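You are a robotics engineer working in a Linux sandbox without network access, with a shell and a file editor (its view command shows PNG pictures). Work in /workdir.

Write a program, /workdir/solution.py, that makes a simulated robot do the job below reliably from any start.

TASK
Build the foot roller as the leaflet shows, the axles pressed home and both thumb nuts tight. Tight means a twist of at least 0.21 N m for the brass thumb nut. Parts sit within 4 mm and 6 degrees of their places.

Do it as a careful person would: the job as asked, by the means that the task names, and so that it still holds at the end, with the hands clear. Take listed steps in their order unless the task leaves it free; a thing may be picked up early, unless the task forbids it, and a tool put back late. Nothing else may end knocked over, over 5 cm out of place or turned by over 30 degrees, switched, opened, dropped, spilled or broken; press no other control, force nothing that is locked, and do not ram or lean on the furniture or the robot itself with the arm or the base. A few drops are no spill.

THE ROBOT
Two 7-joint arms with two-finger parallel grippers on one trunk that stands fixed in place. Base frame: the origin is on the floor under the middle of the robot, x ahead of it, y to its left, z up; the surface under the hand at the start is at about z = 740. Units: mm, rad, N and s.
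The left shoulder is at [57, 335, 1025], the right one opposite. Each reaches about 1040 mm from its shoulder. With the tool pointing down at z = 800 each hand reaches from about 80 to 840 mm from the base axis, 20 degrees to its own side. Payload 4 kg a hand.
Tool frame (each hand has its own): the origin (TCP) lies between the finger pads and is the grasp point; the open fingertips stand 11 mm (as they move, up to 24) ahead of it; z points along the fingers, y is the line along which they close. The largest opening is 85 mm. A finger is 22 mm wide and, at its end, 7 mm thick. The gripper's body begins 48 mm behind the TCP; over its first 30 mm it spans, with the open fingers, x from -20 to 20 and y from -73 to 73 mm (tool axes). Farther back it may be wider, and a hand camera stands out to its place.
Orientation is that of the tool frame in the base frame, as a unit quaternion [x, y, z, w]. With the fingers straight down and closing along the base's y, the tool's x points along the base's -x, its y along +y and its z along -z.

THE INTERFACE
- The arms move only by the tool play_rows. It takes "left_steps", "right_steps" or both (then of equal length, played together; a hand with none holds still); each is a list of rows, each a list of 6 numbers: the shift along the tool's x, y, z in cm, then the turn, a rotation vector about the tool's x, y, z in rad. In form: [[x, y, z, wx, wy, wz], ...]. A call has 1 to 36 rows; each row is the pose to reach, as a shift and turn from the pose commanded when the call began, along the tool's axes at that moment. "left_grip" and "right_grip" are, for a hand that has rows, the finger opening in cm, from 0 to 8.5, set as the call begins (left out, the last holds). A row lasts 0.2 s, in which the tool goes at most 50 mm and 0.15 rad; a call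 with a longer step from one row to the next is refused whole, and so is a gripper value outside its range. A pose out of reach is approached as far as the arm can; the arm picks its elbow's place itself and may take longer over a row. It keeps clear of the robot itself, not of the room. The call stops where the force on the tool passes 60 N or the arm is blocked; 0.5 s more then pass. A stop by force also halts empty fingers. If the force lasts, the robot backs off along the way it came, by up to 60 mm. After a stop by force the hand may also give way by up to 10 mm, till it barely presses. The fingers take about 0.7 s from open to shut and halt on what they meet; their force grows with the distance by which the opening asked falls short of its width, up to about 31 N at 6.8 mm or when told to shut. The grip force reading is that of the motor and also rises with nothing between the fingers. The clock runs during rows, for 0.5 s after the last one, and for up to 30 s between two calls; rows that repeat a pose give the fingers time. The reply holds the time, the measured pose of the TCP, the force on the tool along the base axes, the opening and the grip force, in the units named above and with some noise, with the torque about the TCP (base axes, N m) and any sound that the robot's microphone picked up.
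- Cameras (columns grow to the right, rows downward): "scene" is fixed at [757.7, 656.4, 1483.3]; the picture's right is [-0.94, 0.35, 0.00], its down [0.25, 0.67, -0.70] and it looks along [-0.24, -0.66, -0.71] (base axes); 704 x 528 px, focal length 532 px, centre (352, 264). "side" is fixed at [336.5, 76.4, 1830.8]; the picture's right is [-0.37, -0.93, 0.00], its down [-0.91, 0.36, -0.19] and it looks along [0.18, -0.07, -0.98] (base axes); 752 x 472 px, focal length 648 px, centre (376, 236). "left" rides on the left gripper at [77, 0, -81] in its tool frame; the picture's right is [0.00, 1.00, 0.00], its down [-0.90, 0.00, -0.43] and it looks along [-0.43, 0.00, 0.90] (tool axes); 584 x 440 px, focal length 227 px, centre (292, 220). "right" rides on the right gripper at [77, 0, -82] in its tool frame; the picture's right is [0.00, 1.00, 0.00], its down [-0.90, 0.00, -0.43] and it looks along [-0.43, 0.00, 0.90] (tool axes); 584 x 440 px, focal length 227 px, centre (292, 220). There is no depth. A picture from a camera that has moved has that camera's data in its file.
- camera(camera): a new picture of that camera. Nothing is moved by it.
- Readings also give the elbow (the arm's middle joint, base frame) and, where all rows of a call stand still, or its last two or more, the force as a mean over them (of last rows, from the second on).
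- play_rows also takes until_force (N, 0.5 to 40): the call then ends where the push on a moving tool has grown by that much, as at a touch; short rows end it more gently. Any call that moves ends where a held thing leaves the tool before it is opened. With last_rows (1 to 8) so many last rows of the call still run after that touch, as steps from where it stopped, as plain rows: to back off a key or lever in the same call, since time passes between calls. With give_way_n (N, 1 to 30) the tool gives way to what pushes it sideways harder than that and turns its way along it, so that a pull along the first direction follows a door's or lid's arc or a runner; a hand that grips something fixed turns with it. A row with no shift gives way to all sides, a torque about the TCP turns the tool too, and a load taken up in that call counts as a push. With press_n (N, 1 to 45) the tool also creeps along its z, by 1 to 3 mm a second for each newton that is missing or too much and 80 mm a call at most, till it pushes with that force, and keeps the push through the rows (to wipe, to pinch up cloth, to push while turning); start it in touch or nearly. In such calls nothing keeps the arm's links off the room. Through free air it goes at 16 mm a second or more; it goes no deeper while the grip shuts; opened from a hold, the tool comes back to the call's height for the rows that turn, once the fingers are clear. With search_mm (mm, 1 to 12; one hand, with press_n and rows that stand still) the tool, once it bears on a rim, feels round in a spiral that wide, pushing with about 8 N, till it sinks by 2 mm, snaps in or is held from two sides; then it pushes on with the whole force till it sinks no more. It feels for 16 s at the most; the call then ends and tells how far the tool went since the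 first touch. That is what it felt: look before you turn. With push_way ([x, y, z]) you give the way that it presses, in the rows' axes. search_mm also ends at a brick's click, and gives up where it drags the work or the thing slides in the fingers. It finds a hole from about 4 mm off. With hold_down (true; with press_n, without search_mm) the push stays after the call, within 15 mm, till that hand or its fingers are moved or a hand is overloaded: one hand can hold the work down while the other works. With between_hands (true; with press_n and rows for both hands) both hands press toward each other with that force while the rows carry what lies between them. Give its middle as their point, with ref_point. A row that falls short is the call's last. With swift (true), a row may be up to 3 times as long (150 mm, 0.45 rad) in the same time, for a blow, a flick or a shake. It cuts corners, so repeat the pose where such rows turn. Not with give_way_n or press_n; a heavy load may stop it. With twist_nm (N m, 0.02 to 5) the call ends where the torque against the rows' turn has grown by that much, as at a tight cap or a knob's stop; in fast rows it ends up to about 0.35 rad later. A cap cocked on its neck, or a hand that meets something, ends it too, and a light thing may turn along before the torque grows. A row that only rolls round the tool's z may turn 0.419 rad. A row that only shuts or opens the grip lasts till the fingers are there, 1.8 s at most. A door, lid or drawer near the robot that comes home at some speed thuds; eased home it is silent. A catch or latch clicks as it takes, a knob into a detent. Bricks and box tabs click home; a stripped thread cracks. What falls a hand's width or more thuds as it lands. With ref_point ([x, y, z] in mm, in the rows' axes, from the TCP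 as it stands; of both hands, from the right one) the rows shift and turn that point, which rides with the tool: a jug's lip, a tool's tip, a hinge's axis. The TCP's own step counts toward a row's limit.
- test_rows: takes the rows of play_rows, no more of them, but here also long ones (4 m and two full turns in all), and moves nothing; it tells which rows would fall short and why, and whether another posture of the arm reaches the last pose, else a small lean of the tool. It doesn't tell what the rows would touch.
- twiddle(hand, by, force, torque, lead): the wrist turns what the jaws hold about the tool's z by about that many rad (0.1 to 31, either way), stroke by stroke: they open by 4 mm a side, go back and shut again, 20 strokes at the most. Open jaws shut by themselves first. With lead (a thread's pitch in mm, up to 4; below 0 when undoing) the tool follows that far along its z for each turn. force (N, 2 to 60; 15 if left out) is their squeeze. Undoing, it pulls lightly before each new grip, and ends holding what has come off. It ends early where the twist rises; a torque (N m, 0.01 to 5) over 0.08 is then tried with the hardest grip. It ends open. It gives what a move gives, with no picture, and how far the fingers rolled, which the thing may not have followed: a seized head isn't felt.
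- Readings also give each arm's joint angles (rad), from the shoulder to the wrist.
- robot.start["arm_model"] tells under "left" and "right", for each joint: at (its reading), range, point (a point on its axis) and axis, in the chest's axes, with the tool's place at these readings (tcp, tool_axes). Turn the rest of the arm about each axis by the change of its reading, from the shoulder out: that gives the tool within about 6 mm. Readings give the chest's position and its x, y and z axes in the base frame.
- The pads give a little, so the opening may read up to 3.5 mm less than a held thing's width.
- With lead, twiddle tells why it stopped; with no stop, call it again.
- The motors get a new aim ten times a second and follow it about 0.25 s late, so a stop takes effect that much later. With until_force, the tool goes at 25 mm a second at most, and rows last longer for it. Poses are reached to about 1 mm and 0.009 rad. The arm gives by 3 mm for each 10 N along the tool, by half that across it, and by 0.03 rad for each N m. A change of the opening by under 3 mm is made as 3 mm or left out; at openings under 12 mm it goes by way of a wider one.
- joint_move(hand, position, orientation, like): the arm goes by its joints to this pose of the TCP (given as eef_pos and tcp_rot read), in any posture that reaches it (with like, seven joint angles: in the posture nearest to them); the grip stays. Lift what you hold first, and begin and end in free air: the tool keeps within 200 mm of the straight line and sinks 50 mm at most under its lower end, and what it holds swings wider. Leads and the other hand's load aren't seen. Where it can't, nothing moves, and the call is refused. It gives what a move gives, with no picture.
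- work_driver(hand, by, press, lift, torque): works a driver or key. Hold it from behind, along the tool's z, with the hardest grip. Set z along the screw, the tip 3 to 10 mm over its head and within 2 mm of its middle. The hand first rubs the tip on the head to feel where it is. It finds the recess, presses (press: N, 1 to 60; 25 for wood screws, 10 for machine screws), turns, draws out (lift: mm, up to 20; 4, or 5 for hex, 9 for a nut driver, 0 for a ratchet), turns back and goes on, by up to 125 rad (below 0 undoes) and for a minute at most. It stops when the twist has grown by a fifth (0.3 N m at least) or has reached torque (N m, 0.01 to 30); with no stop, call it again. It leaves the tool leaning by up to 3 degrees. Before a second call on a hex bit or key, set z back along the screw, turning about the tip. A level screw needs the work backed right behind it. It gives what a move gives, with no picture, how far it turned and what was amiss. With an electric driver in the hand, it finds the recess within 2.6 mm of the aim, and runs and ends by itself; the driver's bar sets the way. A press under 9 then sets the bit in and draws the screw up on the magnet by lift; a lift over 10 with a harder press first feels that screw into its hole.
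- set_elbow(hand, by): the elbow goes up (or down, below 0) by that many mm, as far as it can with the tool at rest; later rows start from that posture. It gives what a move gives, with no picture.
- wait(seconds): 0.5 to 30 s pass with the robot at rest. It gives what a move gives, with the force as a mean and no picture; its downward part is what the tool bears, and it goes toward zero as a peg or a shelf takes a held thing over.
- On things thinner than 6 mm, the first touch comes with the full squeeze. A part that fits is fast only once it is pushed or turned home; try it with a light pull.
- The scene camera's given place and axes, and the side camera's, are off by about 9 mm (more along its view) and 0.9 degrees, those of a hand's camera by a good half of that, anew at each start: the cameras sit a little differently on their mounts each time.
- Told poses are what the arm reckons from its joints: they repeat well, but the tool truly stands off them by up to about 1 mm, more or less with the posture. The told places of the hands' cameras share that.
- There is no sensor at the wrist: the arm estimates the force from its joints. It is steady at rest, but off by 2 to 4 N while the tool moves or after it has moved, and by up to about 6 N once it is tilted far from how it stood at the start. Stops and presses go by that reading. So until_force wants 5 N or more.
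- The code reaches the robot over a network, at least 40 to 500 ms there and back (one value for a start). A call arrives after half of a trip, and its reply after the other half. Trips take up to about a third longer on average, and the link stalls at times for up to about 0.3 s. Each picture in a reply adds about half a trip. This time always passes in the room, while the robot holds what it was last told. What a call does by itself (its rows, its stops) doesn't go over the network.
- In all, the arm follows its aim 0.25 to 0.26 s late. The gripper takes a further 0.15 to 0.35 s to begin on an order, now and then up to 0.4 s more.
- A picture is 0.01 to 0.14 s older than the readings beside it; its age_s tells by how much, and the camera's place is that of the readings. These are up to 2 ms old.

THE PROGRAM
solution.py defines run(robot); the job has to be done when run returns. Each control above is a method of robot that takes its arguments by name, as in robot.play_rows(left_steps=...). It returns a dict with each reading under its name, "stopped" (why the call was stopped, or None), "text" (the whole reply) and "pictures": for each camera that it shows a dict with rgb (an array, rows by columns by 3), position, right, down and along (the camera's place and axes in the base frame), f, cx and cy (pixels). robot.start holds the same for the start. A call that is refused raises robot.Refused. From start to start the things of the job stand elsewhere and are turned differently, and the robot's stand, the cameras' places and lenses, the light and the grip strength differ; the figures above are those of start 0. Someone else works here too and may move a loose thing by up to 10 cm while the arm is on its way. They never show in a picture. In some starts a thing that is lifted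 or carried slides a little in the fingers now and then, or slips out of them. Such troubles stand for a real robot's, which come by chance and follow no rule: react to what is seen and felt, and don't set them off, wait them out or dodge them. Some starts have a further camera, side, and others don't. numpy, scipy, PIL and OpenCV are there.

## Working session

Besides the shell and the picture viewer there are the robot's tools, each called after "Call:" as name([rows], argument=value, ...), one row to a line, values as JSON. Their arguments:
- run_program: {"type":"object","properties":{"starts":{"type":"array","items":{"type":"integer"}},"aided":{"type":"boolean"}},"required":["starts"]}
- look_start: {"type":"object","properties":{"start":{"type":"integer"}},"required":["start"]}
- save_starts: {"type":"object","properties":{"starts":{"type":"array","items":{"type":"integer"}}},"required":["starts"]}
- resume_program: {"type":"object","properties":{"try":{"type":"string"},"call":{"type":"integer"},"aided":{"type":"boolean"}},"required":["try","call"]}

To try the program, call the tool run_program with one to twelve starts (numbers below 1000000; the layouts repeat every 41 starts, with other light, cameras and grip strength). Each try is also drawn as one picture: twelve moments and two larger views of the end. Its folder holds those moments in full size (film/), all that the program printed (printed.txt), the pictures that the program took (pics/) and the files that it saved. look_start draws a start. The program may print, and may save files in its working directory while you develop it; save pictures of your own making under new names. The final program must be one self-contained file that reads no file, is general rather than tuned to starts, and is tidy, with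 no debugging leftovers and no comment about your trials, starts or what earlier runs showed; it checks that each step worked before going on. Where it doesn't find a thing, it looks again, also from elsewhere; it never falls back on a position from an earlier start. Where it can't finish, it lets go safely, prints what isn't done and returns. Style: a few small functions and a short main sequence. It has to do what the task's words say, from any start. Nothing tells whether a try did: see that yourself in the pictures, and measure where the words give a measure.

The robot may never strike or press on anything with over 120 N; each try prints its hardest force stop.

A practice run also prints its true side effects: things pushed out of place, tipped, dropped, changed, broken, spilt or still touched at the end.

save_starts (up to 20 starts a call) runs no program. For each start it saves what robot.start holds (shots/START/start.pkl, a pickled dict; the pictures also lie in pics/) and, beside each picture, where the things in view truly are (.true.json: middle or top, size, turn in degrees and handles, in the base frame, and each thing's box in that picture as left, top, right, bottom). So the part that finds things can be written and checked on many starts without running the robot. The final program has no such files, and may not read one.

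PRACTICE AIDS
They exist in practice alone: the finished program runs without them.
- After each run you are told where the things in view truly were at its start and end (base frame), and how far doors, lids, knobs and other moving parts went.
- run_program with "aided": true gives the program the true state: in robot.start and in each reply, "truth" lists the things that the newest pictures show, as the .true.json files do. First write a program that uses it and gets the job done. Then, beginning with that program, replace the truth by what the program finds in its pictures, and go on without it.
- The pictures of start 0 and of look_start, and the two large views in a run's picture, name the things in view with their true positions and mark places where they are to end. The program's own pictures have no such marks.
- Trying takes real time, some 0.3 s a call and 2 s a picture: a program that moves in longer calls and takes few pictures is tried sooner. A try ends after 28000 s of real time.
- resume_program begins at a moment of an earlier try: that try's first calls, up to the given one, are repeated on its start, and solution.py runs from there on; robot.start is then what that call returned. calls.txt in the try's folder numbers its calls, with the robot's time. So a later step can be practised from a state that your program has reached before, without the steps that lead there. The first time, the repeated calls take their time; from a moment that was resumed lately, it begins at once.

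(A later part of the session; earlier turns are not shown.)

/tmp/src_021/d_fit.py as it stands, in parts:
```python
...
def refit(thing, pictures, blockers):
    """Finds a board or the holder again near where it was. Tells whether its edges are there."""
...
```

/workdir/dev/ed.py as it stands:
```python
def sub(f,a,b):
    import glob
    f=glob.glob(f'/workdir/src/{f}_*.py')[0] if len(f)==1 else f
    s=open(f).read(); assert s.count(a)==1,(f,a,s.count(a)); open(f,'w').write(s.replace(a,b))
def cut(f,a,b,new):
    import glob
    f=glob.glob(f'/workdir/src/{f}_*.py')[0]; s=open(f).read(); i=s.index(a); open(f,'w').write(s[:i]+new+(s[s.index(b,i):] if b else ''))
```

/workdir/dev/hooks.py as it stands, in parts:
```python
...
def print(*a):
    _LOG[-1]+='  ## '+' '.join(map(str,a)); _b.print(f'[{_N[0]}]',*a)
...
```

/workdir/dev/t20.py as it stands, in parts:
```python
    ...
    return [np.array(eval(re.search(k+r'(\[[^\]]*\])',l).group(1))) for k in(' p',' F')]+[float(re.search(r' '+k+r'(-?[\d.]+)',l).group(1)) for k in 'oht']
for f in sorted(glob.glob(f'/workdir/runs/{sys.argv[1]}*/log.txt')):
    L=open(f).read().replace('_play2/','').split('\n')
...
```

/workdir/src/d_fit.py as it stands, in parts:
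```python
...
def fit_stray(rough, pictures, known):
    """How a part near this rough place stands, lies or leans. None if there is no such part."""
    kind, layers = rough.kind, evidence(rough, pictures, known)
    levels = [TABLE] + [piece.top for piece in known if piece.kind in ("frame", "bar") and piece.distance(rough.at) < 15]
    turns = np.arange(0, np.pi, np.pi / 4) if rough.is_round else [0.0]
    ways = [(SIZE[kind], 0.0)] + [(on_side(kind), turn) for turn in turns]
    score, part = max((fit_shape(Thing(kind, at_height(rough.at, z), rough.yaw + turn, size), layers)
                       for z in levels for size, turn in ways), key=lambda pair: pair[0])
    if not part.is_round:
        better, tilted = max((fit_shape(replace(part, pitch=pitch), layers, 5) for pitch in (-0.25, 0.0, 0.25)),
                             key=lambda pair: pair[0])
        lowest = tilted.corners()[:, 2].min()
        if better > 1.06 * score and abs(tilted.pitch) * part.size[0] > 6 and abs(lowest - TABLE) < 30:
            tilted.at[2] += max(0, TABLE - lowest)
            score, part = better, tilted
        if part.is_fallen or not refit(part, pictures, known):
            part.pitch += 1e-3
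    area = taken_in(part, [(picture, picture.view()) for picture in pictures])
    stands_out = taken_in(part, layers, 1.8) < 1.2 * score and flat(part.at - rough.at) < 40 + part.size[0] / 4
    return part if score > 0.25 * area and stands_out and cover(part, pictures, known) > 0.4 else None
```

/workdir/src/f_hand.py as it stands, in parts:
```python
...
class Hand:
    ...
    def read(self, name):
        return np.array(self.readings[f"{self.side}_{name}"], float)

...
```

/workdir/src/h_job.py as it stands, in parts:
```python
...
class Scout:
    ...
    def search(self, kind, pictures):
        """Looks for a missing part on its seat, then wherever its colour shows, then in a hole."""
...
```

Call:
run_program(starts=[2,10,17,22,37,9,16,24,27,29,30,31], aided=true)

```text
start 2: the program ran to its end; ended at 1849 s after 883 calls; force stops 0; side effects: none; picture: runs/021_start2/film.png
truly, at the start (base frame, mm): foot roller frame middle [692.0, -220.0, 817.0], turned -166.0 degrees; wooden side bar middle [434.0, 28.0, 748.0], turned -100.0 degrees; pale ribbed roller middle [524.0, 151.0, 767.0], turned -40.0 degrees; pale ribbed roller middle [607.0, -18.0, 767.0], turned 97.0 degrees; pale ribbed roller middle [609.0, 247.0, 767.0], turned -144.0 degrees; pale ribbed roller middle [529.0, 81.0, 767.0], turned -95.0 degrees; dark knobbed roller middle [501.0, 368.0, 767.0], turned 160.0 degrees; dark knobbed roller middle [517.0, -60.0, 767.0], turned -35.0 degrees; dark knobbed roller middle [547.0, 271.0, 767.0], turned 84.0 degrees; dark knobbed roller middle [641.0, 181.0, 767.0], turned 107.0 degrees; red fluted roller middle [602.0, -539.0, 758.0], turned -137.0 degrees; red fluted roller middle [461.0, -467.0, 758.0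], turned -172.0 degrees; red fluted roller middle [409.0, -330.0, 758.0], turned -2.0 degrees; steel axle middle [650.0, -313.0, 812.0], turned 176.0 degrees; steel axle middle [646.0, -363.0, 812.0], turned 176.0 degrees; steel axle middle [642.0, -412.0, 812.0], turned 176.0 degrees
truly, at the end (base frame, mm): foot roller frame middle [613.0, -211.0, 817.0], turned -167.0 degrees; wooden side bar middle [613.0, -211.0, 875.0], turned -168.0 degrees; pale ribbed roller middle [705.0, -191.0, 785.0], turned -73.0 degrees; pale ribbed roller middle [520.0, -232.0, 785.0], turned 85.0 degrees; pale ribbed roller middle [704.0, -190.0, 839.0], turned -177.0 degrees; pale ribbed roller middle [520.0, -232.0, 839.0], turned -135.0 degrees; dark knobbed roller middle [660.0, -202.0, 839.0], turned 116.0 degrees; dark knobbed roller middle [568.0, -222.0, 785.0], turned -69.0 degrees; dark knobbed roller middle [659.0, -201.0, 785.0], turned 49.0 degrees; dark knobbed roller middle [568.0, -222.0, 839.0], turned 79.0 degrees; red fluted roller middle [612.0, -211.0, 776.0], turned -101.0 degrees; red fluted roller middle [613.0, -211.0, 847.0], turned -86.0 degrees; red fluted roller middle [614.0, -211.0, 812.0], turned 19.0 degrees; steel axle middle [659.0, -201.0, 813.0], turned 180.0 degrees; brass thumb nut middle [705.0, -191.0, 889.0], turned -60.0 degrees; brass thumb nut middle [521.0, -232.0, 889.0], turned -111.0 degrees
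[279] Trouble: the red slipped out of the right hand.
[538] Trouble: the red slipped out of the right hand.
[667] PRACTICE DROP bar [ 550. -133.  849.]
[668] Trouble: the bar slipped out of the right hand.
[807] PRACTICE DROP nut [ 529. -287.  920.]
[808] Trouble: the nut slipped out of the right hand.
[833] Trouble: the nut is not where it was.
[881] The foot roller is built.

start 10: the program ran to its end; ended at 2383 s after 1310 calls; force stops 0; side effects: none; picture: runs/021_start10/film.png
truly, at the start (base frame, mm): foot roller frame middle [603.0, -171.0, 817.0], turned 165.0 degrees; wooden side bar middle [393.0, 58.0, 748.0], turned -85.0 degrees; pale ribbed roller middle [601.0, 19.0, 767.0], turned -153.0 degrees; pale ribbed roller middle [549.0, 288.0, 767.0], turned -139.0 degrees; pale ribbed roller middle [461.0, 294.0, 767.0], turned 17.0 degrees; pale ribbed roller middle [514.0, 182.0, 767.0], turned 5.0 degrees; dark knobbed roller middle [648.0, 101.0, 767.0], turned -120.0 degrees; dark knobbed roller middle [394.0, 239.0, 767.0], turned 131.0 degrees; dark knobbed roller middle [498.0, -55.0, 767.0], turned 12.0 degrees; dark knobbed roller middle [701.0, -97.0, 767.0], turned -36.0 degrees; red fluted roller middle [380.0, -401.0, 758.0], turned 153.0 degrees; red fluted roller middle [535.0, -485.0, 758.0], turned 137.0 degrees; red fluted roller middle [394.0, -246.0, 758.0], turned -173.0 degrees; steel axle middle [551.0, -315.0, 812.0], turned 169.0 degrees; steel axle middle [542.0, -364.0, 812.0], turned 169.0 degrees; steel axle middle [533.0, -413.0, 812.0], turned 169.0 degrees
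truly, at the end (base frame, mm): foot roller frame middle [604.0, -171.0, 817.0], turned 165.0 degrees; wooden side bar middle [393.0, 58.0, 748.0], turned -85.0 degrees; pale ribbed roller middle [695.0, -197.0, 785.0], turned -164.0 degrees; pale ribbed roller middle [513.0, -145.0, 785.0], turned 178.0 degrees; pale ribbed roller middle [514.0, -146.0, 839.0], turned -23.0 degrees; pale ribbed roller middle [694.0, -196.0, 839.0], turned -29.0 degrees; dark knobbed roller middle [559.0, -158.0, 839.0], turned -131.0 degrees; dark knobbed roller middle [606.0, -84.0, 757.0], turned -115.0 degrees; dark knobbed roller middle [557.0, -158.0, 785.0], turned 24.0 degrees; dark knobbed roller middle [649.0, -184.0, 785.0], turned -76.0 degrees; red fluted roller middle [380.0, -401.0, 758.0], turned 153.0 degrees; red fluted roller middle [535.0, -485.0, 758.0], turned 137.0 degrees; red fluted roller middle [394.0, -246.0, 758.0], turned -173.0 degrees; steel axle middle [558.0, -158.0, 813.0], turned -174.0 degrees; steel axle middle [604.0, -171.0, 813.0], turned -172.0 degrees; steel axle middle [649.0, -183.0, 813.0], turned -167.0 degrees
[246] PRACTICE DROP dark [522.  27. 802.]
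[247] Trouble: the dark slipped out of the left hand.
[746] Trouble: the dark slipped out of the right hand.
[1308] Stopped after too many attempts. Not done: dark on seat -1 is missing; red on seat 0 is missing; bar on seat 0 is missing; nut on seat -2 is missing; nut on seat 2 is missing.

start 17: the program ran to its end; ended at 2222 s after 1466 calls; force stops 0; side effects: none; picture: runs/021_start17/film.png
truly, at the start (base frame, mm): foot roller frame middle [600.0, -152.0, 817.0], turned 67.0 degrees; wooden side bar middle [500.0, -118.0, 748.0], turned 74.0 degrees; pale ribbed roller middle [697.0, 84.0, 767.0], turned 143.0 degrees; pale ribbed roller middle [389.0, -78.0, 767.0], turned -69.0 degrees; pale ribbed roller middle [514.0, 125.0, 767.0], turned 92.0 degrees; pale ribbed roller middle [429.0, 118.0, 767.0], turned 154.0 degrees; dark knobbed roller middle [745.0, -226.0, 767.0], turned -121.0 degrees; dark knobbed roller middle [435.0, -25.0, 767.0], turned 169.0 degrees; dark knobbed roller middle [750.0, -1.0, 767.0], turned -136.0 degrees; dark knobbed roller middle [563.0, 48.0, 767.0], turned -173.0 degrees; red fluted roller middle [482.0, -411.0, 758.0], turned -122.0 degrees; red fluted roller middle [348.0, -242.0, 758.0], turned -158.0 degrees; red fluted roller middle [703.0, -451.0, 758.0], turned 155.0 degrees; steel axle middle [578.0, -410.0, 812.0], turned 168.0 degrees; steel axle middle [567.0, -459.0, 812.0], turned 168.0 degrees; steel axle middle [556.0, -508.0, 812.0], turned 168.0 degrees
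truly, at the end (base frame, mm): foot roller frame middle [601.0, -152.0, 817.0], turned 67.0 degrees; wooden side bar middle [500.0, -118.0, 748.0], turned 74.0 degrees; pale ribbed roller middle [697.0, 84.0, 767.0], turned 143.0 degrees; pale ribbed roller middle [389.0, -78.0, 767.0], turned -69.0 degrees; pale ribbed roller middle [514.0, 125.0, 767.0], turned 92.0 degrees; pale ribbed roller middle [429.0, 118.0, 767.0], turned 154.0 degrees; dark knobbed roller middle [745.0, -226.0, 767.0], turned -121.0 degrees; dark knobbed roller middle [435.0, -25.0, 767.0], turned 169.0 degrees; dark knobbed roller middle [750.0, -1.0, 767.0], turned -136.0 degrees; dark knobbed roller middle [563.0, 48.0, 767.0], turned -173.0 degrees; red fluted roller middle [482.0, -411.0, 758.0], turned -122.0 degrees; red fluted roller middle [348.0, -242.0, 758.0], turned -158.0 degrees; red fluted roller middle [703.0, -451.0, 758.0], turned 155.0 degrees; steel axle middle [583.0, -195.0, 813.0], turned -154.0 degrees; steel axle middle [655.0, -226.0, 745.0], turned 162.0 degrees; steel axle middle [601.0, -152.0, 813.0], turned -153.0 degrees
[81] PRACTICE DROP axle [ 608. -187.  900.]
[82] Trouble: the axle slipped out of the right hand.
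[1464] Stopped after too many attempts. Not done: axle on seat 1 is missing; pale on seat -2 is missing; pale on seat 2 is missing; dark on seat -1 is missing; dark on seat 1 is missing; red on seat 0 is missing; bar on seat 0 is missing; nut on seat -2 is missing; nut on seat 2 is missing.

start 22: the program ran to its end; ended at 1949 s after 1214 calls; force stops 0; side effects: none; picture: runs/021_start22/film.png
truly, at the start (base frame, mm): foot roller frame middle [527.0, -196.0, 817.0], turned 168.0 degrees; wooden side bar middle [518.0, 23.0, 748.0], turned -82.0 degrees; pale ribbed roller middle [501.0, 419.0, 767.0], turned -176.0 degrees; pale ribbed roller middle [653.0, 104.0, 767.0], turned -66.0 degrees; pale ribbed roller middle [524.0, 325.0, 767.0], turned 131.0 degrees; pale ribbed roller middle [669.0, 464.0, 767.0], turned 177.0 degrees; dark knobbed roller middle [621.0, 207.0, 767.0], turned -53.0 degrees; dark knobbed roller middle [453.0, 253.0, 767.0], turned -22.0 degrees; dark knobbed roller middle [518.0, 507.0, 767.0], turned -62.0 degrees; dark knobbed roller middle [743.0, 127.0, 767.0], turned 77.0 degrees; red fluted roller middle [540.0, -328.0, 758.0], turned -177.0 degrees; red fluted roller middle [812.0, -36.0, 758.0], turned -174.0 degrees; red fluted roller middle [757.0, -349.0, 758.0], turned -109.0 degrees; steel axle middle [680.0, -214.0, 812.0], turned 178.0 degrees; steel axle middle [679.0, -264.0, 812.0], turned 178.0 degrees; steel axle middle [677.0, -314.0, 812.0], turned 178.0 degrees
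truly, at the end (base frame, mm): foot roller frame middle [528.0, -196.0, 817.0], turned 168.0 degrees; wooden side bar middle [518.0, 23.0, 748.0], turned -82.0 degrees; pale ribbed roller middle [501.0, 419.0, 767.0], turned -176.0 degrees; pale ribbed roller middle [653.0, 104.0, 767.0], turned -66.0 degrees; pale ribbed roller middle [524.0, 325.0, 767.0], turned 131.0 degrees; pale ribbed roller middle [669.0, 464.0, 767.0], turned 177.0 degrees; dark knobbed roller middle [621.0, 207.0, 767.0], turned -53.0 degrees; dark knobbed roller middle [453.0, 253.0, 767.0], turned -22.0 degrees; dark knobbed roller middle [518.0, 507.0, 767.0], turned -62.0 degrees; dark knobbed roller middle [743.0, 127.0, 767.0], turned 77.0 degrees; red fluted roller middle [540.0, -328.0, 758.0], turned -177.0 degrees; red fluted roller middle [812.0, -36.0, 758.0], turned -174.0 degrees; red fluted roller middle [757.0, -349.0, 758.0], turned -109.0 degrees; steel axle middle [680.0, -133.0, 745.0], turned 60.0 degrees; steel axle middle [528.0, -196.0, 813.0], turned -174.0 degrees; steel axle middle [574.0, -206.0, 813.0], turned -170.0 degrees
[92] PRACTICE DROP axle [ 648. -209.  915.]
[93] Trouble: the axle slipped out of the right hand.
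[147] Trouble: the fingers did not shut on the axle.
[1212] Stopped after too many attempts. Not done: axle on seat 1 is missing; pale on seat -2 is missing; pale on seat 2 is missing; dark on seat -1 is missing; dark on seat 1 is missing; red on seat 0 is missing; bar on seat 0 is missing; nut on seat -2 is missing; nut on seat 2 is missing.

start 37: the program ran to its end; ended at 1277 s after 599 calls; force stops 0; side effects: none; picture: runs/021_start37/film.png
truly, at the start (base frame, mm): foot roller frame middle [630.0, -76.0, 817.0], turned -154.0 degrees; wooden side bar middle [328.0, -123.0, 748.0], turned 97.0 degrees; pale ribbed roller middle [486.0, 122.0, 767.0], turned 122.0 degrees; pale ribbed roller middle [424.0, 295.0, 767.0], turned -143.0 degrees; pale ribbed roller middle [443.0, 49.0, 767.0], turned 91.0 degrees; pale ribbed roller middle [352.0, 178.0, 767.0], turned 118.0 degrees; dark knobbed roller middle [578.0, 45.0, 767.0], turned -176.0 degrees; dark knobbed roller middle [278.0, 167.0, 767.0], turned 142.0 degrees; dark knobbed roller middle [505.0, 236.0, 767.0], turned 120.0 degrees; dark knobbed roller middle [403.0, 393.0, 767.0], turned 178.0 degrees; red fluted roller middle [416.0, -476.0, 758.0], turned 175.0 degrees; red fluted roller middle [485.0, -251.0, 758.0], turned 11.0 degrees; red fluted roller middle [353.0, -303.0, 758.0], turned -58.0 degrees; steel axle middle [583.0, -265.0, 812.0], turned -176.0 degrees; steel axle middle [586.0, -315.0, 812.0], turned -176.0 degrees; steel axle middle [589.0, -365.0, 812.0], turned -176.0 degrees
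truly, at the end (base frame, mm): foot roller frame middle [493.0, -146.0, 817.0], turned -156.0 degrees; wooden side bar middle [493.0, -146.0, 875.0], turned 24.0 degrees; pale ribbed roller middle [408.0, -184.0, 785.0], turned 89.0 degrees; pale ribbed roller middle [579.0, -107.0, 839.0], turned -93.0 degrees; pale ribbed roller middle [407.0, -185.0, 839.0], turned 59.0 degrees; pale ribbed roller middle [579.0, -107.0, 785.0], turned 108.0 degrees; dark knobbed roller middle [450.0, -166.0, 785.0], turned 161.0 degrees; dark knobbed roller middle [450.0, -166.0, 839.0], turned 158.0 degrees; dark knobbed roller middle [537.0, -127.0, 785.0], turned 95.0 degrees; dark knobbed roller middle [536.0, -127.0, 839.0], turned -171.0 degrees; red fluted roller middle [493.0, -145.0, 776.0], turned -143.0 degrees; red fluted roller middle [493.0, -146.0, 812.0], turned 23.0 degrees; red fluted roller middle [494.0, -146.0, 847.0], turned -42.0 degrees; steel axle middle [536.0, -127.0, 813.0], turned -164.0 degrees; steel axle middle [493.0, -146.0, 813.0], turned -156.0 degrees; brass thumb nut middle [579.0, -107.0, 889.0], turned -137.0 degrees
[169] Trouble: the left hand does not get to [711. -33. 973.].
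[280] Trouble: the left hand does not get to [670. -56. 956.].
[433] PRACTICE DROP bar [ 462. -123.  915.]
[434] Trouble: the bar slipped out of the left hand.
[491] PRACTICE DROP nut [ 473. -422.  802.]
[492] Trouble: the nut slipped out of the right hand.
[596] The foot roller is built.

start 9: the program ran to its end; ended at 784 s after 513 calls; force stops 0; side effects: rol axle1 on the floor; picture: runs/021_start9/film.png
truly, at the start (base frame, mm): foot roller frame middle [531.0, -311.0, 817.0], turned -100.0 degrees; wooden side bar middle [427.0, -49.0, 748.0], turned -92.0 degrees; pale ribbed roller middle [528.0, 356.0, 767.0], turned 165.0 degrees; pale ribbed roller middle [660.0, 175.0, 767.0], turned 109.0 degrees; pale ribbed roller middle [546.0, 7.0, 767.0], turned -130.0 degrees; pale ribbed roller middle [534.0, 85.0, 767.0], turned 171.0 degrees; dark knobbed roller middle [686.0, 254.0, 767.0], turned -119.0 degrees; dark knobbed roller middle [393.0, 189.0, 767.0], turned 48.0 degrees; dark knobbed roller middle [589.0, 138.0, 767.0], turned 111.0 degrees; dark knobbed roller middle [513.0, 176.0, 767.0], turned -146.0 degrees; red fluted roller middle [647.0, -305.0, 758.0], turned -59.0 degrees; red fluted roller middle [315.0, -475.0, 758.0], turned 119.0 degrees; red fluted roller middle [348.0, -229.0, 758.0], turned -71.0 degrees; steel axle middle [592.0, -363.0, 812.0], turned 175.0 degrees; steel axle middle [587.0, -413.0, 812.0], turned 175.0 degrees; steel axle middle [582.0, -463.0, 812.0], turned 175.0 degrees
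truly, at the end (base frame, mm): foot roller frame middle [531.0, -311.0, 817.0], turned -100.0 degrees; wooden side bar middle [427.0, -49.0, 748.0], turned -92.0 degrees; pale ribbed roller middle [528.0, 356.0, 767.0], turned 165.0 degrees; pale ribbed roller middle [660.0, 175.0, 767.0], turned 109.0 degrees; pale ribbed roller middle [546.0, 7.0, 767.0], turned -130.0 degrees; pale ribbed roller middle [534.0, 85.0, 767.0], turned 171.0 degrees; dark knobbed roller middle [686.0, 254.0, 767.0], turned -119.0 degrees; dark knobbed roller middle [393.0, 189.0, 767.0], turned 48.0 degrees; dark knobbed roller middle [589.0, 138.0, 767.0], turned 111.0 degrees; dark knobbed roller middle [513.0, 176.0, 767.0], turned -146.0 degrees; red fluted roller middle [647.0, -305.0, 758.0], turned -59.0 degrees; red fluted roller middle [315.0, -475.0, 758.0], turned 119.0 degrees; red fluted roller middle [348.0, -229.0, 758.0], turned -71.0 degrees; steel axle middle [201.0, -417.0, 5.0], turned -137.0 degrees; steel axle middle [539.0, -265.0, 813.0], turned -138.0 degrees; steel axle middle [531.0, -311.0, 813.0], turned -167.0 degrees
[92] PRACTICE DROP axle [ 546. -359.  802.]
[93] Trouble: the axle slipped out of the right hand.
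[138] Trouble: the fingers met something beside the axle.
[166] Trouble: the fingers did not shut on the axle.
[218] Trouble: the fingers did not shut on the axle.
[266] Trouble: the fingers did not shut on the axle.
[320] Trouble: the fingers did not shut on the axle.
[366] Trouble: the fingers did not shut on the axle.
[412] Trouble: the fingers did not shut on the axle.
[465] Trouble: the fingers did not shut on the axle.
[511] Trouble: the fingers did not shut on the axle.
[511] Stopped after too many attempts. Not done: axle on seat -1 is missing; pale on seat -2 is missing; pale on seat 2 is missing; dark on seat -1 is missing; dark on seat 1 is missing; red on seat 0 is missing; bar on seat 0 is missing; nut on seat -2 is missing; nut on seat 2 is missing.

start 16: the program ran to its end; ended at 1956 s after 1132 calls; force stops 0; side effects: none; picture: runs/021_start16/film.png
truly, at the start (base frame, mm): foot roller frame middle [514.0, 283.0, 817.0], turned -100.0 degrees; wooden side bar middle [483.0, -42.0, 748.0], turned -88.0 degrees; pale ribbed roller middle [751.0, 190.0, 767.0], turned 23.0 degrees; pale ribbed roller middle [409.0, 291.0, 767.0], turned 177.0 degrees; pale ribbed roller middle [454.0, 453.0, 767.0], turned 34.0 degrees; pale ribbed roller middle [659.0, 519.0, 767.0], turned -24.0 degrees; dark knobbed roller middle [692.0, 443.0, 767.0], turned -116.0 degrees; dark knobbed roller middle [465.0, 563.0, 767.0], turned 55.0 degrees; dark knobbed roller middle [677.0, 293.0, 767.0], turned -115.0 degrees; dark knobbed roller middle [635.0, 169.0, 767.0], turned -19.0 degrees; red fluted roller middle [640.0, 101.0, 758.0], turned -58.0 degrees; red fluted roller middle [598.0, -17.0, 758.0], turned -103.0 degrees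; red fluted roller middle [532.0, -258.0, 758.0], turned -78.0 degrees; steel axle middle [711.0, -97.0, 812.0], turned -174.0 degrees; steel axle middle [716.0, -146.0, 812.0], turned -174.0 degrees; steel axle middle [721.0, -196.0, 812.0], turned -174.0 degrees
truly, at the end (base frame, mm): foot roller frame middle [514.0, 283.0, 817.0], turned -100.0 degrees; wooden side bar middle [483.0, -42.0, 748.0], turned -88.0 degrees; pale ribbed roller middle [751.0, 190.0, 767.0], turned 23.0 degrees; pale ribbed roller middle [409.0, 291.0, 767.0], turned 177.0 degrees; pale ribbed roller middle [454.0, 453.0, 767.0], turned 34.0 degrees; pale ribbed roller middle [659.0, 519.0, 767.0], turned -24.0 degrees; dark knobbed roller middle [692.0, 443.0, 767.0], turned -116.0 degrees; dark knobbed roller middle [465.0, 563.0, 767.0], turned 55.0 degrees; dark knobbed roller middle [677.0, 293.0, 767.0], turned -115.0 degrees; dark knobbed roller middle [635.0, 169.0, 767.0], turned -19.0 degrees; red fluted roller middle [640.0, 101.0, 758.0], turned -58.0 degrees; red fluted roller middle [598.0, -17.0, 758.0], turned -103.0 degrees; red fluted roller middle [532.0, -258.0, 758.0], turned -78.0 degrees; steel axle middle [522.0, 329.0, 813.0], turned -112.0 degrees; steel axle middle [573.0, 230.0, 745.0], turned 162.0 degrees; steel axle middle [506.0, 237.0, 813.0], turned -105.0 degrees
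[76] PRACTICE DROP axle [608.  88. 897.]
[77] Trouble: the axle slipped out of the right hand.
[490] Trouble: the fingers did not shut on the axle.
[522] Trouble: the axle is not where it was.
[598] Trouble: the fingers did not shut on the axle.
[635] Trouble: the fingers did not shut on the axle.
[671] Trouble: the fingers did not shut on the axle.
[783] Trouble: the axle is not where it was.
[1096] Trouble: the fingers did not shut on the axle.
[1130] Trouble: the axle is not where it was.
[1130] Stopped after too many attempts. Not done: axle on seat 0 is missing; pale on seat -2 is missing; pale on seat 2 is missing; dark on seat -1 is missing; dark on seat 1 is missing; red on seat 0 is missing; bar on seat 0 is missing; nut on seat -2 is missing; nut on seat 2 is missing.

start 24: the program ran to its end; ended at 1888 s after 1129 calls; force stops 0; side effects: none; picture: runs/021_start24/film.png
truly, at the start (base frame, mm): foot roller frame middle [625.0, -101.0, 817.0], turned -173.0 degrees; wooden side bar middle [377.0, 32.0, 748.0], turned -90.0 degrees; pale ribbed roller middle [566.0, 198.0, 767.0], turned -47.0 degrees; pale ribbed roller middle [671.0, 155.0, 767.0], turned 10.0 degrees; pale ribbed roller middle [513.0, 56.0, 767.0], turned -130.0 degrees; pale ribbed roller middle [603.0, 115.0, 767.0], turned 152.0 degrees; dark knobbed roller middle [661.0, 45.0, 767.0], turned -160.0 degrees; dark knobbed roller middle [494.0, 233.0, 767.0], turned -178.0 degrees; dark knobbed roller middle [524.0, 464.0, 767.0], turned -93.0 degrees; dark knobbed roller middle [537.0, 360.0, 767.0], turned -118.0 degrees; red fluted roller middle [552.0, -291.0, 758.0], turned -110.0 degrees; red fluted roller middle [596.0, 33.0, 758.0],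 turned 167.0 degrees; red fluted roller middle [429.0, -322.0, 758.0], turned 83.0 degrees; steel axle middle [644.0, -194.0, 812.0], turned -174.0 degrees; steel axle middle [649.0, -244.0, 812.0], turned -174.0 degrees; steel axle middle [654.0, -293.0, 812.0], turned -174.0 degrees
truly, at the end (base frame, mm): foot roller frame middle [627.0, -100.0, 817.0], turned -173.0 degrees; wooden side bar middle [377.0, 32.0, 748.0], turned -90.0 degrees; pale ribbed roller middle [566.0, 198.0, 767.0], turned -47.0 degrees; pale ribbed roller middle [671.0, 155.0, 767.0], turned 10.0 degrees; pale ribbed roller middle [513.0, 56.0, 767.0], turned -130.0 degrees; pale ribbed roller middle [603.0, 115.0, 767.0], turned 152.0 degrees; dark knobbed roller middle [661.0, 45.0, 767.0], turned -160.0 degrees; dark knobbed roller middle [494.0, 233.0, 767.0], turned -178.0 degrees; dark knobbed roller middle [524.0, 464.0, 767.0], turned -93.0 degrees; dark knobbed roller middle [537.0, 360.0, 767.0], turned -118.0 degrees; red fluted roller middle [552.0, -291.0, 758.0], turned -110.0 degrees; red fluted roller middle [596.0, 33.0, 758.0], turned 167.0 degrees; red fluted roller middle [429.0, -322.0, 758.0], turned 83.0 degrees; steel axle middle [627.0, -100.0, 813.0], turned -138.0 degrees; steel axle middle [580.0, -106.0, 813.0], turned 157.0 degrees; steel axle middle [532.0, -203.0, 745.0], turned 61.0 degrees
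[59] PRACTICE DROP axle [ 621. -275.  803.]
[60] Trouble: the axle slipped out of the right hand.
[95] Trouble: the axle slipped out of the right hand.
[775] Trouble: the axle slipped out of the right hand.
[776] Trouble: the right hand was stopped in row 1 (right hand): the held thing left the tool; the commanded pose is now the measured one.
[1127] Stopped after too many attempts. Not done: axle on seat 1 is missing; pale on seat -2 is missing; pale on seat 2 is missing; dark on seat -1 is missing; dark on seat 1 is missing; red on seat 0 is missing; bar on seat 0 is missing; nut on seat -2 is missing; nut on seat 2 is missing.

start 27: the program ran to its end; ended at 2101 s after 1310 calls; force stops 0; side effects: none; picture: runs/021_start27/film.png
truly, at the start (base frame, mm): foot roller frame middle [614.0, -236.0, 817.0], turned -46.0 degrees; wooden side bar middle [423.0, -76.0, 748.0], turned -106.0 degrees; pale ribbed roller middle [726.0, -26.0, 767.0], turned 150.0 degrees; pale ribbed roller middle [514.0, 300.0, 767.0], turned -97.0 degrees; pale ribbed roller middle [533.0, 30.0, 767.0], turned 94.0 degrees; pale ribbed roller middle [461.0, 256.0, 767.0], turned 83.0 degrees; dark knobbed roller middle [682.0, 227.0, 767.0], turned -24.0 degrees; dark knobbed roller middle [484.0, 102.0, 767.0], turned -105.0 degrees; dark knobbed roller middle [741.0, 83.0, 767.0], turned -154.0 degrees; dark knobbed roller middle [598.0, 143.0, 767.0], turned 20.0 degrees; red fluted roller middle [366.0, -244.0, 758.0], turned 21.0 degrees; red fluted roller middle [339.0, -405.0, 758.0], turned -109.0 degrees; red fluted roller middle [377.0, -557.0, 758.0], turned -78.0 degrees; steel axle middle [583.0, -408.0, 812.0], turned 166.0 degrees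; steel axle middle [571.0, -456.0, 812.0], turned 166.0 degrees; steel axle middle [559.0, -505.0, 812.0], turned 166.0 degrees
truly, at the end (base frame, mm): foot roller frame middle [615.0, -236.0, 817.0], turned -46.0 degrees; wooden side bar middle [423.0, -76.0, 748.0], turned -106.0 degrees; pale ribbed roller middle [726.0, -26.0, 767.0], turned 150.0 degrees; pale ribbed roller middle [514.0, 300.0, 767.0], turned -97.0 degrees; pale ribbed roller middle [533.0, 30.0, 767.0], turned 94.0 degrees; pale ribbed roller middle [461.0, 256.0, 767.0], turned 83.0 degrees; dark knobbed roller middle [682.0, 227.0, 767.0], turned -24.0 degrees; dark knobbed roller middle [484.0, 102.0, 767.0], turned -105.0 degrees; dark knobbed roller middle [741.0, 83.0, 767.0], turned -154.0 degrees; dark knobbed roller middle [598.0, 143.0, 767.0], turned 20.0 degrees; red fluted roller middle [366.0, -244.0, 758.0], turned 21.0 degrees; red fluted roller middle [339.0, -405.0, 758.0], turned -109.0 degrees; red fluted roller middle [377.0, -557.0, 758.0], turned -78.0 degrees; steel axle middle [582.0, -202.0, 813.0], turned 154.0 degrees; steel axle middle [680.0, -397.0, 745.0], turned -139.0 degrees; steel axle middle [615.0, -236.0, 813.0], turned -164.0 degrees
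[83] PRACTICE DROP axle [ 578. -444.  882.]
[84] Trouble: the axle slipped out of the right hand.
[273] Trouble: the axle is not where it was.
[1308] Stopped after too many attempts. Not done: axle on seat -1 is missing; pale on seat -2 is missing; pale on seat 2 is missing; dark on seat -1 is missing; dark on seat 1 is missing; red on seat 0 is missing; bar on seat 0 is missing; nut on seat -2 is missing; nut on seat 2 is missing.

start 29: the program ran to its end; ended at 2055 s after 1209 calls; force stops 0; side effects: none; picture: runs/021_start29/film.png
truly, at the start (base frame, mm): foot roller frame middle [712.0, 89.0, 817.0], turned 179.0 degrees; wooden side bar middle [399.0, 45.0, 748.0], turned 100.0 degrees; pale ribbed roller middle [526.0, 505.0, 767.0], turned -60.0 degrees; pale ribbed roller middle [679.0, 353.0, 767.0], turned -97.0 degrees; pale ribbed roller middle [555.0, 300.0, 767.0], turned 88.0 degrees; pale ribbed roller middle [480.0, 214.0, 767.0], turned -150.0 degrees; dark knobbed roller middle [485.0, 413.0, 767.0], turned -5.0 degrees; dark knobbed roller middle [388.0, 246.0, 767.0], turned -43.0 degrees; dark knobbed roller middle [390.0, 433.0, 767.0], turned 102.0 degrees; dark knobbed roller middle [630.0, 512.0, 767.0], turned -64.0 degrees; red fluted roller middle [509.0, -100.0, 758.0], turned 134.0 degrees; red fluted roller middle [567.0, 208.0, 758.0], turned 48.0 degrees; red fluted roller middle [669.0, -23.0, 758.0], turned -36.0 degrees; steel axle middle [681.0, -95.0, 812.0], turned -175.0 degrees; steel axle middle [685.0, -145.0, 812.0], turned -175.0 degrees; steel axle middle [690.0, -195.0, 812.0], turned -175.0 degrees
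truly, at the end (base frame, mm): foot roller frame middle [713.0, 87.0, 817.0], turned 178.0 degrees; wooden side bar middle [399.0, 45.0, 748.0], turned 100.0 degrees; pale ribbed roller middle [807.0, 83.0, 785.0], turned 121.0 degrees; pale ribbed roller middle [619.0, 91.0, 839.0], turned -124.0 degrees; pale ribbed roller middle [618.0, 90.0, 785.0], turned 71.0 degrees; pale ribbed roller middle [511.0, 157.0, 757.0], turned -96.0 degrees; dark knobbed roller middle [485.0, 413.0, 767.0], turned -5.0 degrees; dark knobbed roller middle [388.0, 246.0, 767.0], turned -43.0 degrees; dark knobbed roller middle [390.0, 433.0, 767.0], turned 102.0 degrees; dark knobbed roller middle [630.0, 512.0, 767.0], turned -64.0 degrees; red fluted roller middle [509.0, -100.0, 758.0], turned 134.0 degrees; red fluted roller middle [567.0, 208.0, 758.0], turned 48.0 degrees; red fluted roller middle [669.0, -23.0, 758.0], turned -36.0 degrees; steel axle middle [760.0, 85.0, 813.0], turned -159.0 degrees; steel axle middle [713.0, 87.0, 813.0], turned -159.0 degrees; steel axle middle [666.0, 89.0, 813.0], turned -168.0 degrees
[111] Trouble: the pale slipped out of the right hand.
[183] Trouble: the pale slipped out of the left hand.
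[239] Trouble: the pale slipped out of the left hand.
[1207] Stopped after too many attempts. Not done: pale on seat -2 is missing; dark on seat -1 is missing; dark on seat 1 is missing; red on seat 0 is missing; bar on seat 0 is missing; nut on seat -2 is missing; nut on seat 2 is missing.

start 30: the program ran to its end; ended at 2017 s after 1164 calls; force stops 0; side effects: none; picture: runs/021_start30/film.png
truly, at the start (base frame, mm): foot roller frame middle [709.0, -232.0, 817.0], turned 172.0 degrees; wooden side bar middle [567.0, -87.0, 748.0], turned 177.0 degrees; pale ribbed roller middle [476.0, 17.0, 767.0], turned -89.0 degrees; pale ribbed roller middle [573.0, 45.0, 767.0], turned 130.0 degrees; pale ribbed roller middle [719.0, 80.0, 767.0], turned 79.0 degrees; pale ribbed roller middle [596.0, 142.0, 767.0], turned 136.0 degrees; dark knobbed roller middle [642.0, 266.0, 767.0], turned -39.0 degrees; dark knobbed roller middle [534.0, 336.0, 767.0], turned 116.0 degrees; dark knobbed roller middle [660.0, 92.0, 767.0], turned 59.0 degrees; dark knobbed roller middle [602.0, -313.0, 767.0], turned -115.0 degrees; red fluted roller middle [610.0, -392.0, 758.0], turned 18.0 degrees; red fluted roller middle [407.0, -358.0, 758.0], turned 117.0 degrees; red fluted roller middle [543.0, -398.0, 758.0], turned 14.0 degrees; steel axle middle [687.0, -370.0, 812.0], turned 176.0 degrees; steel axle middle [684.0, -420.0, 812.0], turned 176.0 degrees; steel axle middle [680.0, -470.0, 812.0], turned 176.0 degrees
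truly, at the end (base frame, mm): foot roller frame middle [709.0, -231.0, 817.0], turned 173.0 degrees; wooden side bar middle [567.0, -87.0, 748.0], turned 177.0 degrees; pale ribbed roller middle [476.0, 17.0, 767.0], turned -89.0 degrees; pale ribbed roller middle [573.0, 45.0, 767.0], turned 130.0 degrees; pale ribbed roller middle [719.0, 80.0, 767.0], turned 79.0 degrees; pale ribbed roller middle [596.0, 142.0, 767.0], turned 136.0 degrees; dark knobbed roller middle [642.0, 266.0, 767.0], turned -39.0 degrees; dark knobbed roller middle [534.0, 336.0, 767.0], turned 116.0 degrees; dark knobbed roller middle [660.0, 92.0, 767.0], turned 59.0 degrees; dark knobbed roller middle [601.0, -311.0, 767.0], turned -116.0 degrees; red fluted roller middle [609.0, -414.0, 758.0], turned 77.0 degrees; red fluted roller middle [407.0, -358.0, 758.0], turned 117.0 degrees; red fluted roller middle [543.0, -398.0, 758.0], turned 14.0 degrees; steel axle middle [709.0, -231.0, 813.0], turned 158.0 degrees; steel axle middle [535.0, -278.0, 745.0], turned -178.0 degrees; steel axle middle [663.0, -225.0, 813.0], turned -159.0 degrees
[75] PRACTICE DROP axle [ 698. -318.  802.]
[76] Trouble: the axle slipped out of the right hand.
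[138] Trouble: no such part is in sight.
[339] Trouble: the axle slipped out of the right hand.
[453] Trouble: the axle is not where it was.
[1082] Trouble: the axle is not where it was.
[1162] Stopped after too many attempts. Not done: axle on seat -1 is missing; pale on seat -2 is missing; pale on seat 2 is missing; dark on seat -1 is missing; dark on seat 1 is missing; red on seat 0 is missing; bar on seat 0 is missing; nut on seat -2 is missing; nut on seat 2 is missing.

start 31: the program ran to its end; ended at 1500 s after 765 calls; force stops 0; side effects: none; picture: runs/021_start31/film.png
truly, at the start (base frame, mm): foot roller frame middle [699.0, 134.0, 817.0], turned -1.0 degrees; wooden side bar middle [411.0, 275.0, 748.0], turned 85.0 degrees; pale ribbed roller middle [341.0, 436.0, 767.0], turned 98.0 degrees; pale ribbed roller middle [570.0, 380.0, 767.0], turned -96.0 degrees; pale ribbed roller middle [614.0, 224.0, 767.0], turned 150.0 degrees; pale ribbed roller middle [392.0, 474.0, 767.0], turned 78.0 degrees; dark knobbed roller middle [517.0, 0.0, 767.0], turned -50.0 degrees; dark knobbed roller middle [471.0, 509.0, 767.0], turned 125.0 degrees; dark knobbed roller middle [334.0, 578.0, 767.0], turned -88.0 degrees; dark knobbed roller middle [522.0, 154.0, 767.0], turned -65.0 degrees; red fluted roller middle [574.0, -117.0, 758.0], turned 39.0 degrees; red fluted roller middle [785.0, 16.0, 758.0], turned 105.0 degrees; red fluted roller middle [708.0, -223.0, 758.0], turned -22.0 degrees; steel axle middle [661.0, -80.0, 812.0], turned -175.0 degrees; steel axle middle [666.0, -130.0, 812.0], turned -175.0 degrees; steel axle middle [671.0, -179.0, 812.0], turned -175.0 degrees
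truly, at the end (base frame, mm): foot roller frame middle [577.0, 137.0, 817.0], turned -5.0 degrees; wooden side bar middle [577.0, 136.0, 875.0], turned 175.0 degrees; pale ribbed roller middle [670.0, 128.0, 839.0], turned -24.0 degrees; pale ribbed roller middle [483.0, 145.0, 785.0], turned -138.0 degrees; pale ribbed roller middle [482.0, 145.0, 839.0], turned 136.0 degrees; pale ribbed roller middle [671.0, 128.0, 785.0], turned -89.0 degrees; dark knobbed roller middle [530.0, 140.0, 785.0], turned -16.0 degrees; dark knobbed roller middle [530.0, 141.0, 839.0], turned 85.0 degrees; dark knobbed roller middle [624.0, 132.0, 839.0], turned 134.0 degrees; dark knobbed roller middle [624.0, 132.0, 785.0], turned -54.0 degrees; red fluted roller middle [577.0, 137.0, 776.0], turned 65.0 degrees; red fluted roller middle [577.0, 137.0, 812.0], turned 99.0 degrees; red fluted roller middle [577.0, 136.0, 847.0], turned 3.0 degrees; steel axle middle [624.0, 132.0, 813.0], turned -160.0 degrees; steel axle middle [577.0, 137.0, 813.0], turned -158.0 degrees; steel axle middle [530.0, 141.0, 813.0], turned 174.0 degrees
[129] PRACTICE DROP pale [399. 372. 803.]
[130] Trouble: the pale slipped out of the left hand.
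[169] Trouble: the pale is not where it was.
[246] Trouble: no such part is in sight.
[281] Trouble: no such part is in sight.
[320] Trouble: no such part is in sight.
[591] PRACTICE DROP bar [496. 238. 875.]
[592] Trouble: the bar slipped out of the left hand.
[646] PRACTICE DROP nut [581.  30. 861.]
[647] Trouble: the nut slipped out of the left hand.
[763] The foot roller is built.
```

```bash
cd /workdir; cat > dev/ev.py <<'E'
"""ev.py RUN [from [to]]: grips, releases and troubles only"""
import sys,re,glob
L=open(glob.glob(f'/workdir/runs/{sys.argv[1]}')[0]+'/log.txt').read().split('\n')
a=int(sys.argv[2]) if len(sys.argv)>2 else 1; b=int(sys.argv[3]) if len(sys.argv)>3 else 99999; pic=0
for l in L[:b]:
    n=int(l.split()[0])
    if ' look #' in l: pic=int(re.search(r'#(\d+)',l)[1])
    if n<a: continue
    if re.search(r' (_play2/)?grip/|##|shove|turn_nut',l) and not re.search(r'go/travel/shove',l) or '##' in l:
        m=re.search(r' (\w) (\S+) .*?(p\[.*?\]) h(\S+) l(\S+).* o(\S+) g',l)
        t=l[l.index('##'):][:90] if '##' in l else ''
        print(n,f'#{pic}',*([m[1],m[2].replace('_play2/','').replace('grip/',''),re.sub(r'\.\d|,','',m[3]),'h'+m[4][:-1],'l'+m[5][:-1],'o'+m[6]] if m else []),t)
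E
python3 dev/ev.py 021_start10 240 500; python3 dev/ev.py 021_start17 80 330; python3 dev/ev.py 021_start29 230 420;  python3 dev/ev.py 021_start22 90 320
```

```text
243 #61 l pick p[390 236 797] h0.77 l0.44 o35.3 
246 #62 l go/travel/mount p[517 25 859] h0.15 l0.44 o34.8 ## PRACTICE DROP dark [522.  27. 802.]
247 #62 l go/travel/mount p[515 -2 860] h0.14 l0.44 o43.9 ## Trouble: the dark slipped out of the left hand.
290 #78 l pick p[549 65 762] h-0.55 l0.00 o53.5 
295 #78 l let_go/put_down/set_aside p[559 35 761] h-0.55 l0.00 o65.3 
339 #94 l pick p[558 34 762] h-0.52 l0.00 o53.5 
345 #94 l let_go/put_down/set_aside p[581 -59 762] h-0.52 l-0.00 o65.3 
384 #110 r pick p[582 -53 764] h1.03 l-0.00 o34.8 
389 #110 r let_go/put_down/set_aside p[586 -52 764] h1.03 l0.00 o46.8 
425 #123 r pick p[587 -52 764] h1.03 l0.00 o34.8 
430 #123 r let_go/put_down/set_aside p[586 -52 764] h1.03 l0.00 o46.8 
465 #136 r pick p[586 -53 764] h1.03 l-0.00 o34.8 
470 #136 r let_go/put_down/set_aside p[586 -53 764] h1.03 l-0.00 o46.8 
81 #23 r go/travel/mount p[608 -186 1023] h0.44 l-0.00 o10.0 ## PRACTICE DROP axle [ 608. -187.  900.]
82 #23 r go/travel/mount p[593 -162 1023] h0.44 l-0.00 o17.7 ## Trouble: the axle slipped out of the right hand.
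127 #42 r pick p[531 -164 785] h-0.36 l0.30 o9.5 
133 #42 r let_go/put_down/set_aside p[653 -206 768] h1.20 l0.30 o21.6 
178 #60 r pick p[579 -408 869] h-0.15 l0.00 o10.0 
189 #62 r let_go/mount p[584 -193 861] h0.52 l0.00 o21.6 
197 #64 r pick p[675 -151 765] h1.19 l-0.00 o9.5 
203 #64 r let_go/put_down/set_aside p[675 -173 765] h1.19 l-0.00 o21.6 
245 #80 r pick p[655 -225 765] h1.21 l-0.00 o9.5 
251 #80 r let_go/put_down/set_aside p[654 -227 765] h1.21 l-0.00 o21.6 
293 #96 r pick p[654 -227 765] h1.20 l0.00 o9.5 
299 #96 r let_go/put_down/set_aside p[654 -227 766] h1.20 l0.00 o21.6 
238 #69 l pick p[511 171 761] h0.78 l0.00 o53.8 
239 #69 l rise/go/travel p[511 170 823] h0.78 l0.00 o43.3 ## Trouble: the pale slipped out of the left hand.
273 #82 l pick p[482 169 761] h0.97 l0.00 o53.8 
278 #82 l let_go/put_down/set_aside p[510 156 761] h0.18 l-0.00 o66.3 
314 #95 l pick p[509 155 762] h0.27 l0.00 o53.8 
319 #95 l let_go/put_down/set_aside p[510 156 762] h0.27 l-0.00 o66.3 
353 #108 l pick p[509 154 761] h0.39 l-0.00 o53.4 
358 #108 l let_go/put_down/set_aside p[509 156 761] h0.39 l0.00 o65.1 
393 #121 l pick p[511 155 762] h0.47 l0.00 o53.8 
398 #121 l let_go/put_down/set_aside p[509 155 761] h0.47 l-0.00 o66.3 
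92 #23 r go/travel/mount p[647 -208 1038] h0.21 l0.00 o9.5 ## PRACTICE DROP axle [ 648. -209.  915.]
93 #23 r go/travel/mount p[643 -208 1070] h0.21 l0.00 o17.6 ## Trouble: the axle slipped out of the right hand.
146 #44 r pick p[680 -213 870] h0.19 l-0.00 o0.0 
147 #44 r pick p[680 -213 870] h0.19 l-0.00 o23.9 ## Trouble: the fingers did not shut on the axle.
195 #63 r pick p[715 -190 778] h0.15 l0.16 o9.5 
201 #63 r let_go/put_down/set_aside p[675 -132 768] h0.15 l0.30 o21.6 
236 #76 r pick p[679 -132 765] h0.15 l0.00 o9.5 
241 #76 r let_go/put_down/set_aside p[679 -132 765] h0.15 l0.00 o21.6 
277 #89 r pick p[680 -132 765] h0.15 l0.00 o9.5 
282 #89 r let_go/put_down/set_aside p[678 -131 765] h0.15 l0.00 o21.6 
318 #102 r pick p[677 -132 765] h0.16 l0.00 o9.5 
```

```bash
cd /workdir && export OMP_NUM_THREADS=1; python3 - <<'E'
import sys; sys.path.insert(0,'dev')
from ed import *
sub('d','''        if part.is_fallen or not refit(part, pictures, known):
            part.pitch += 1e-3
''','''        if not part.is_fallen and not refit(part, pictures, known):
            part.pitch = 1e-3     # a bar whose edges do not fit is not level
''')
E
cat dev/tr.py; python3 dev/ev.py 021_start9 85 230; python3 dev/tr.py 021_start9 axle 90 | head -20; echo; python3 dev/ev.py 021_start16 70 800
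```

```text
"""tr.py RUN kind : where things of a kind truly were, whenever that changed"""
import sys,pickle,glob
rec=pickle.load(open(glob.glob(f'/workdir/runs/{sys.argv[1]}')[0]+'/rec.pkl','rb')); seen=[]
lo=int(sys.argv[3]) if len(sys.argv)>3 else 0
for i,r in enumerate(rec):
    for t in r['truth'] or []:
        if sys.argv[2] in t['name']:
            key=[*t['centre'],t['tilt'],t['yaw'] if t['size'][0]>100 or t['tilt'] else 0]
            if not any(max(abs(a-b) for a,b in zip(key,k))<=2 for k in seen):
                seen.append(key)
                if r['call']>=lo: print(f"#{i} c{r['call']} {r['tag'].split('/')[0]}",*[int(k) for k in key],end=' | ')
print()
89 #22 r pick p[592 -362 870] h-0.05 l0.00 o9.9 
92 #23 r go/travel/mount p[545 -359 926] h0.47 l0.00 o9.9 ## PRACTICE DROP axle [ 546. -359.  802.]
93 #23 r go/travel/mount p[538 -362 926] h0.47 l0.00 o18.3 ## Trouble: the axle slipped out of the right hand.
138 #41 r feel/pick p[523 -357 914] h-1.09 l0.00 o23.9 ## Trouble: the fingers met something beside the axle.
165 #50 r pick p[522 -356 869] h1.25 l0.00 o0.0 
166 #50 r pick p[522 -356 869] h1.25 l0.00 o23.9 ## Trouble: the fingers did not shut on the axle.
217 #68 r pick p[521 -357 870] h-1.61 l-0.00 o0.0 
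218 #68 r pick p[521 -357 870] h-1.61 l-0.00 o23.9 ## Trouble: the fingers did not shut on the axle.
#24 c96 look_from 545 -359 825 0 0 | #42 c141 look_from 201 -417 5 90 -137 | 

73 #19 r pick p[712 -148 872] h0.27 l0.44 o9.6 
76 #20 r go/travel/mount p[604 83 1023] h0.92 l0.45 o9.6 ## PRACTICE DROP axle [608.  88. 897.]
77 #20 r go/travel/mount p[599 87 1053] h0.92 l0.44 o17.1 ## Trouble: the axle slipped out of the right hand.
109 #32 l pick p[706 -94 872] h-0.58 l0.44 o9.9 
119 #34 l let_go/mount p[517 326 873] h0.50 l0.44 o22.5 
126 #36 l pick p[651 17 765] h-0.98 l0.00 o9.9 
131 #36 l let_go/put_down/set_aside p[606 59 765] h-0.98 l0.00 o21.6 
166 #49 l pick p[613 46 765] h-0.98 l-0.00 o9.6 
171 #49 l let_go/put_down/set_aside p[614 47 765] h-0.98 l-0.00 o21.6 
206 #62 l pick p[613 47 765] h-0.98 l-0.00 o9.6 
211 #62 l let_go/put_down/set_aside p[613 48 765] h-0.98 l0.00 o21.6 
246 #75 l pick p[612 48 765] h-0.98 l-0.00 o9.6 
252 #75 l let_go/put_down/set_aside p[578 141 765] h-1.76 l0.00 o21.6 
286 #88 l pick p[577 140 765] h-1.76 l-0.00 o9.6 
292 #88 l let_go/put_down/set_aside p[579 140 765] h-1.76 l-0.00 o21.6 
326 #101 l pick p[576 127 766] h-1.77 l0.00 o9.6 
332 #101 l let_go/put_down/set_aside p[576 126 765] h-1.76 l0.00 o21.6 
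367 #114 l pick p[577 141 766] h-1.78 l0.00 o9.6 
373 #114 l let_go/put_down/set_aside p[579 141 765] h-1.78 l0.00 o21.6 
408 #127 l pick p[574 127 765] h-1.80 l0.00 o9.6 
413 #127 l let_go/put_down/set_aside p[575 126 765] h-1.80 l0.00 o21.6 
448 #140 l pick p[575 127 765] h-1.81 l-0.00 o9.6 
455 #140 l let_go/put_down/set_aside p[589 233 765] h1.32 l-0.00 o21.6 
489 #153 l pick p[588 222 775] h1.32 l-0.24 o0.0 
490 #153 l pick p[587 223 773] h1.32 l-0.24 o24.0 ## Trouble: the fingers did not shut on the axle.
522 #166 ## Trouble: the axle is not where it was.
556 #179 l pick p[589 225 767] h-1.83 l0.30 o9.6 
562 #179 l let_go/put_down/set_aside p[587 245 767] h-1.84 l0.30 o21.6 
597 #192 l pick p[587 241 774] h1.30 l-0.25 o0.0 
598 #192 l pick p[587 241 775] h1.30 l-0.25 o24.0 ## Trouble: the fingers did not shut on the axle.
634 #205 l pick p[589 244 774] h-1.85 l0.25 o0.0 
635 #205 l pick p[589 244 774] h-1.85 l0.25 o24.0 ## Trouble: the fingers did not shut on the axle.
670 #218 l pick p[582 255 773] h1.28 l0.04 o0.0 
671 #218 l pick p[582 255 773] h1.28 l0.04 o24.0 ## Trouble: the fingers did not shut on the axle.
704 #231 l pick p[583 259 765] h-1.85 l-0.00 o9.6 
710 #231 l let_go/put_down/set_aside p[591 256 766] h-1.85 l-0.00 o21.6 
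743 #244 l pick p[590 257 766] h-1.85 l-0.00 o9.6 
750 #244 l let_go/put_down/set_aside p[590 256 766] h-1.84 l-0.00 o21.6 
783 #257 ## Trouble: the axle is not where it was.
```

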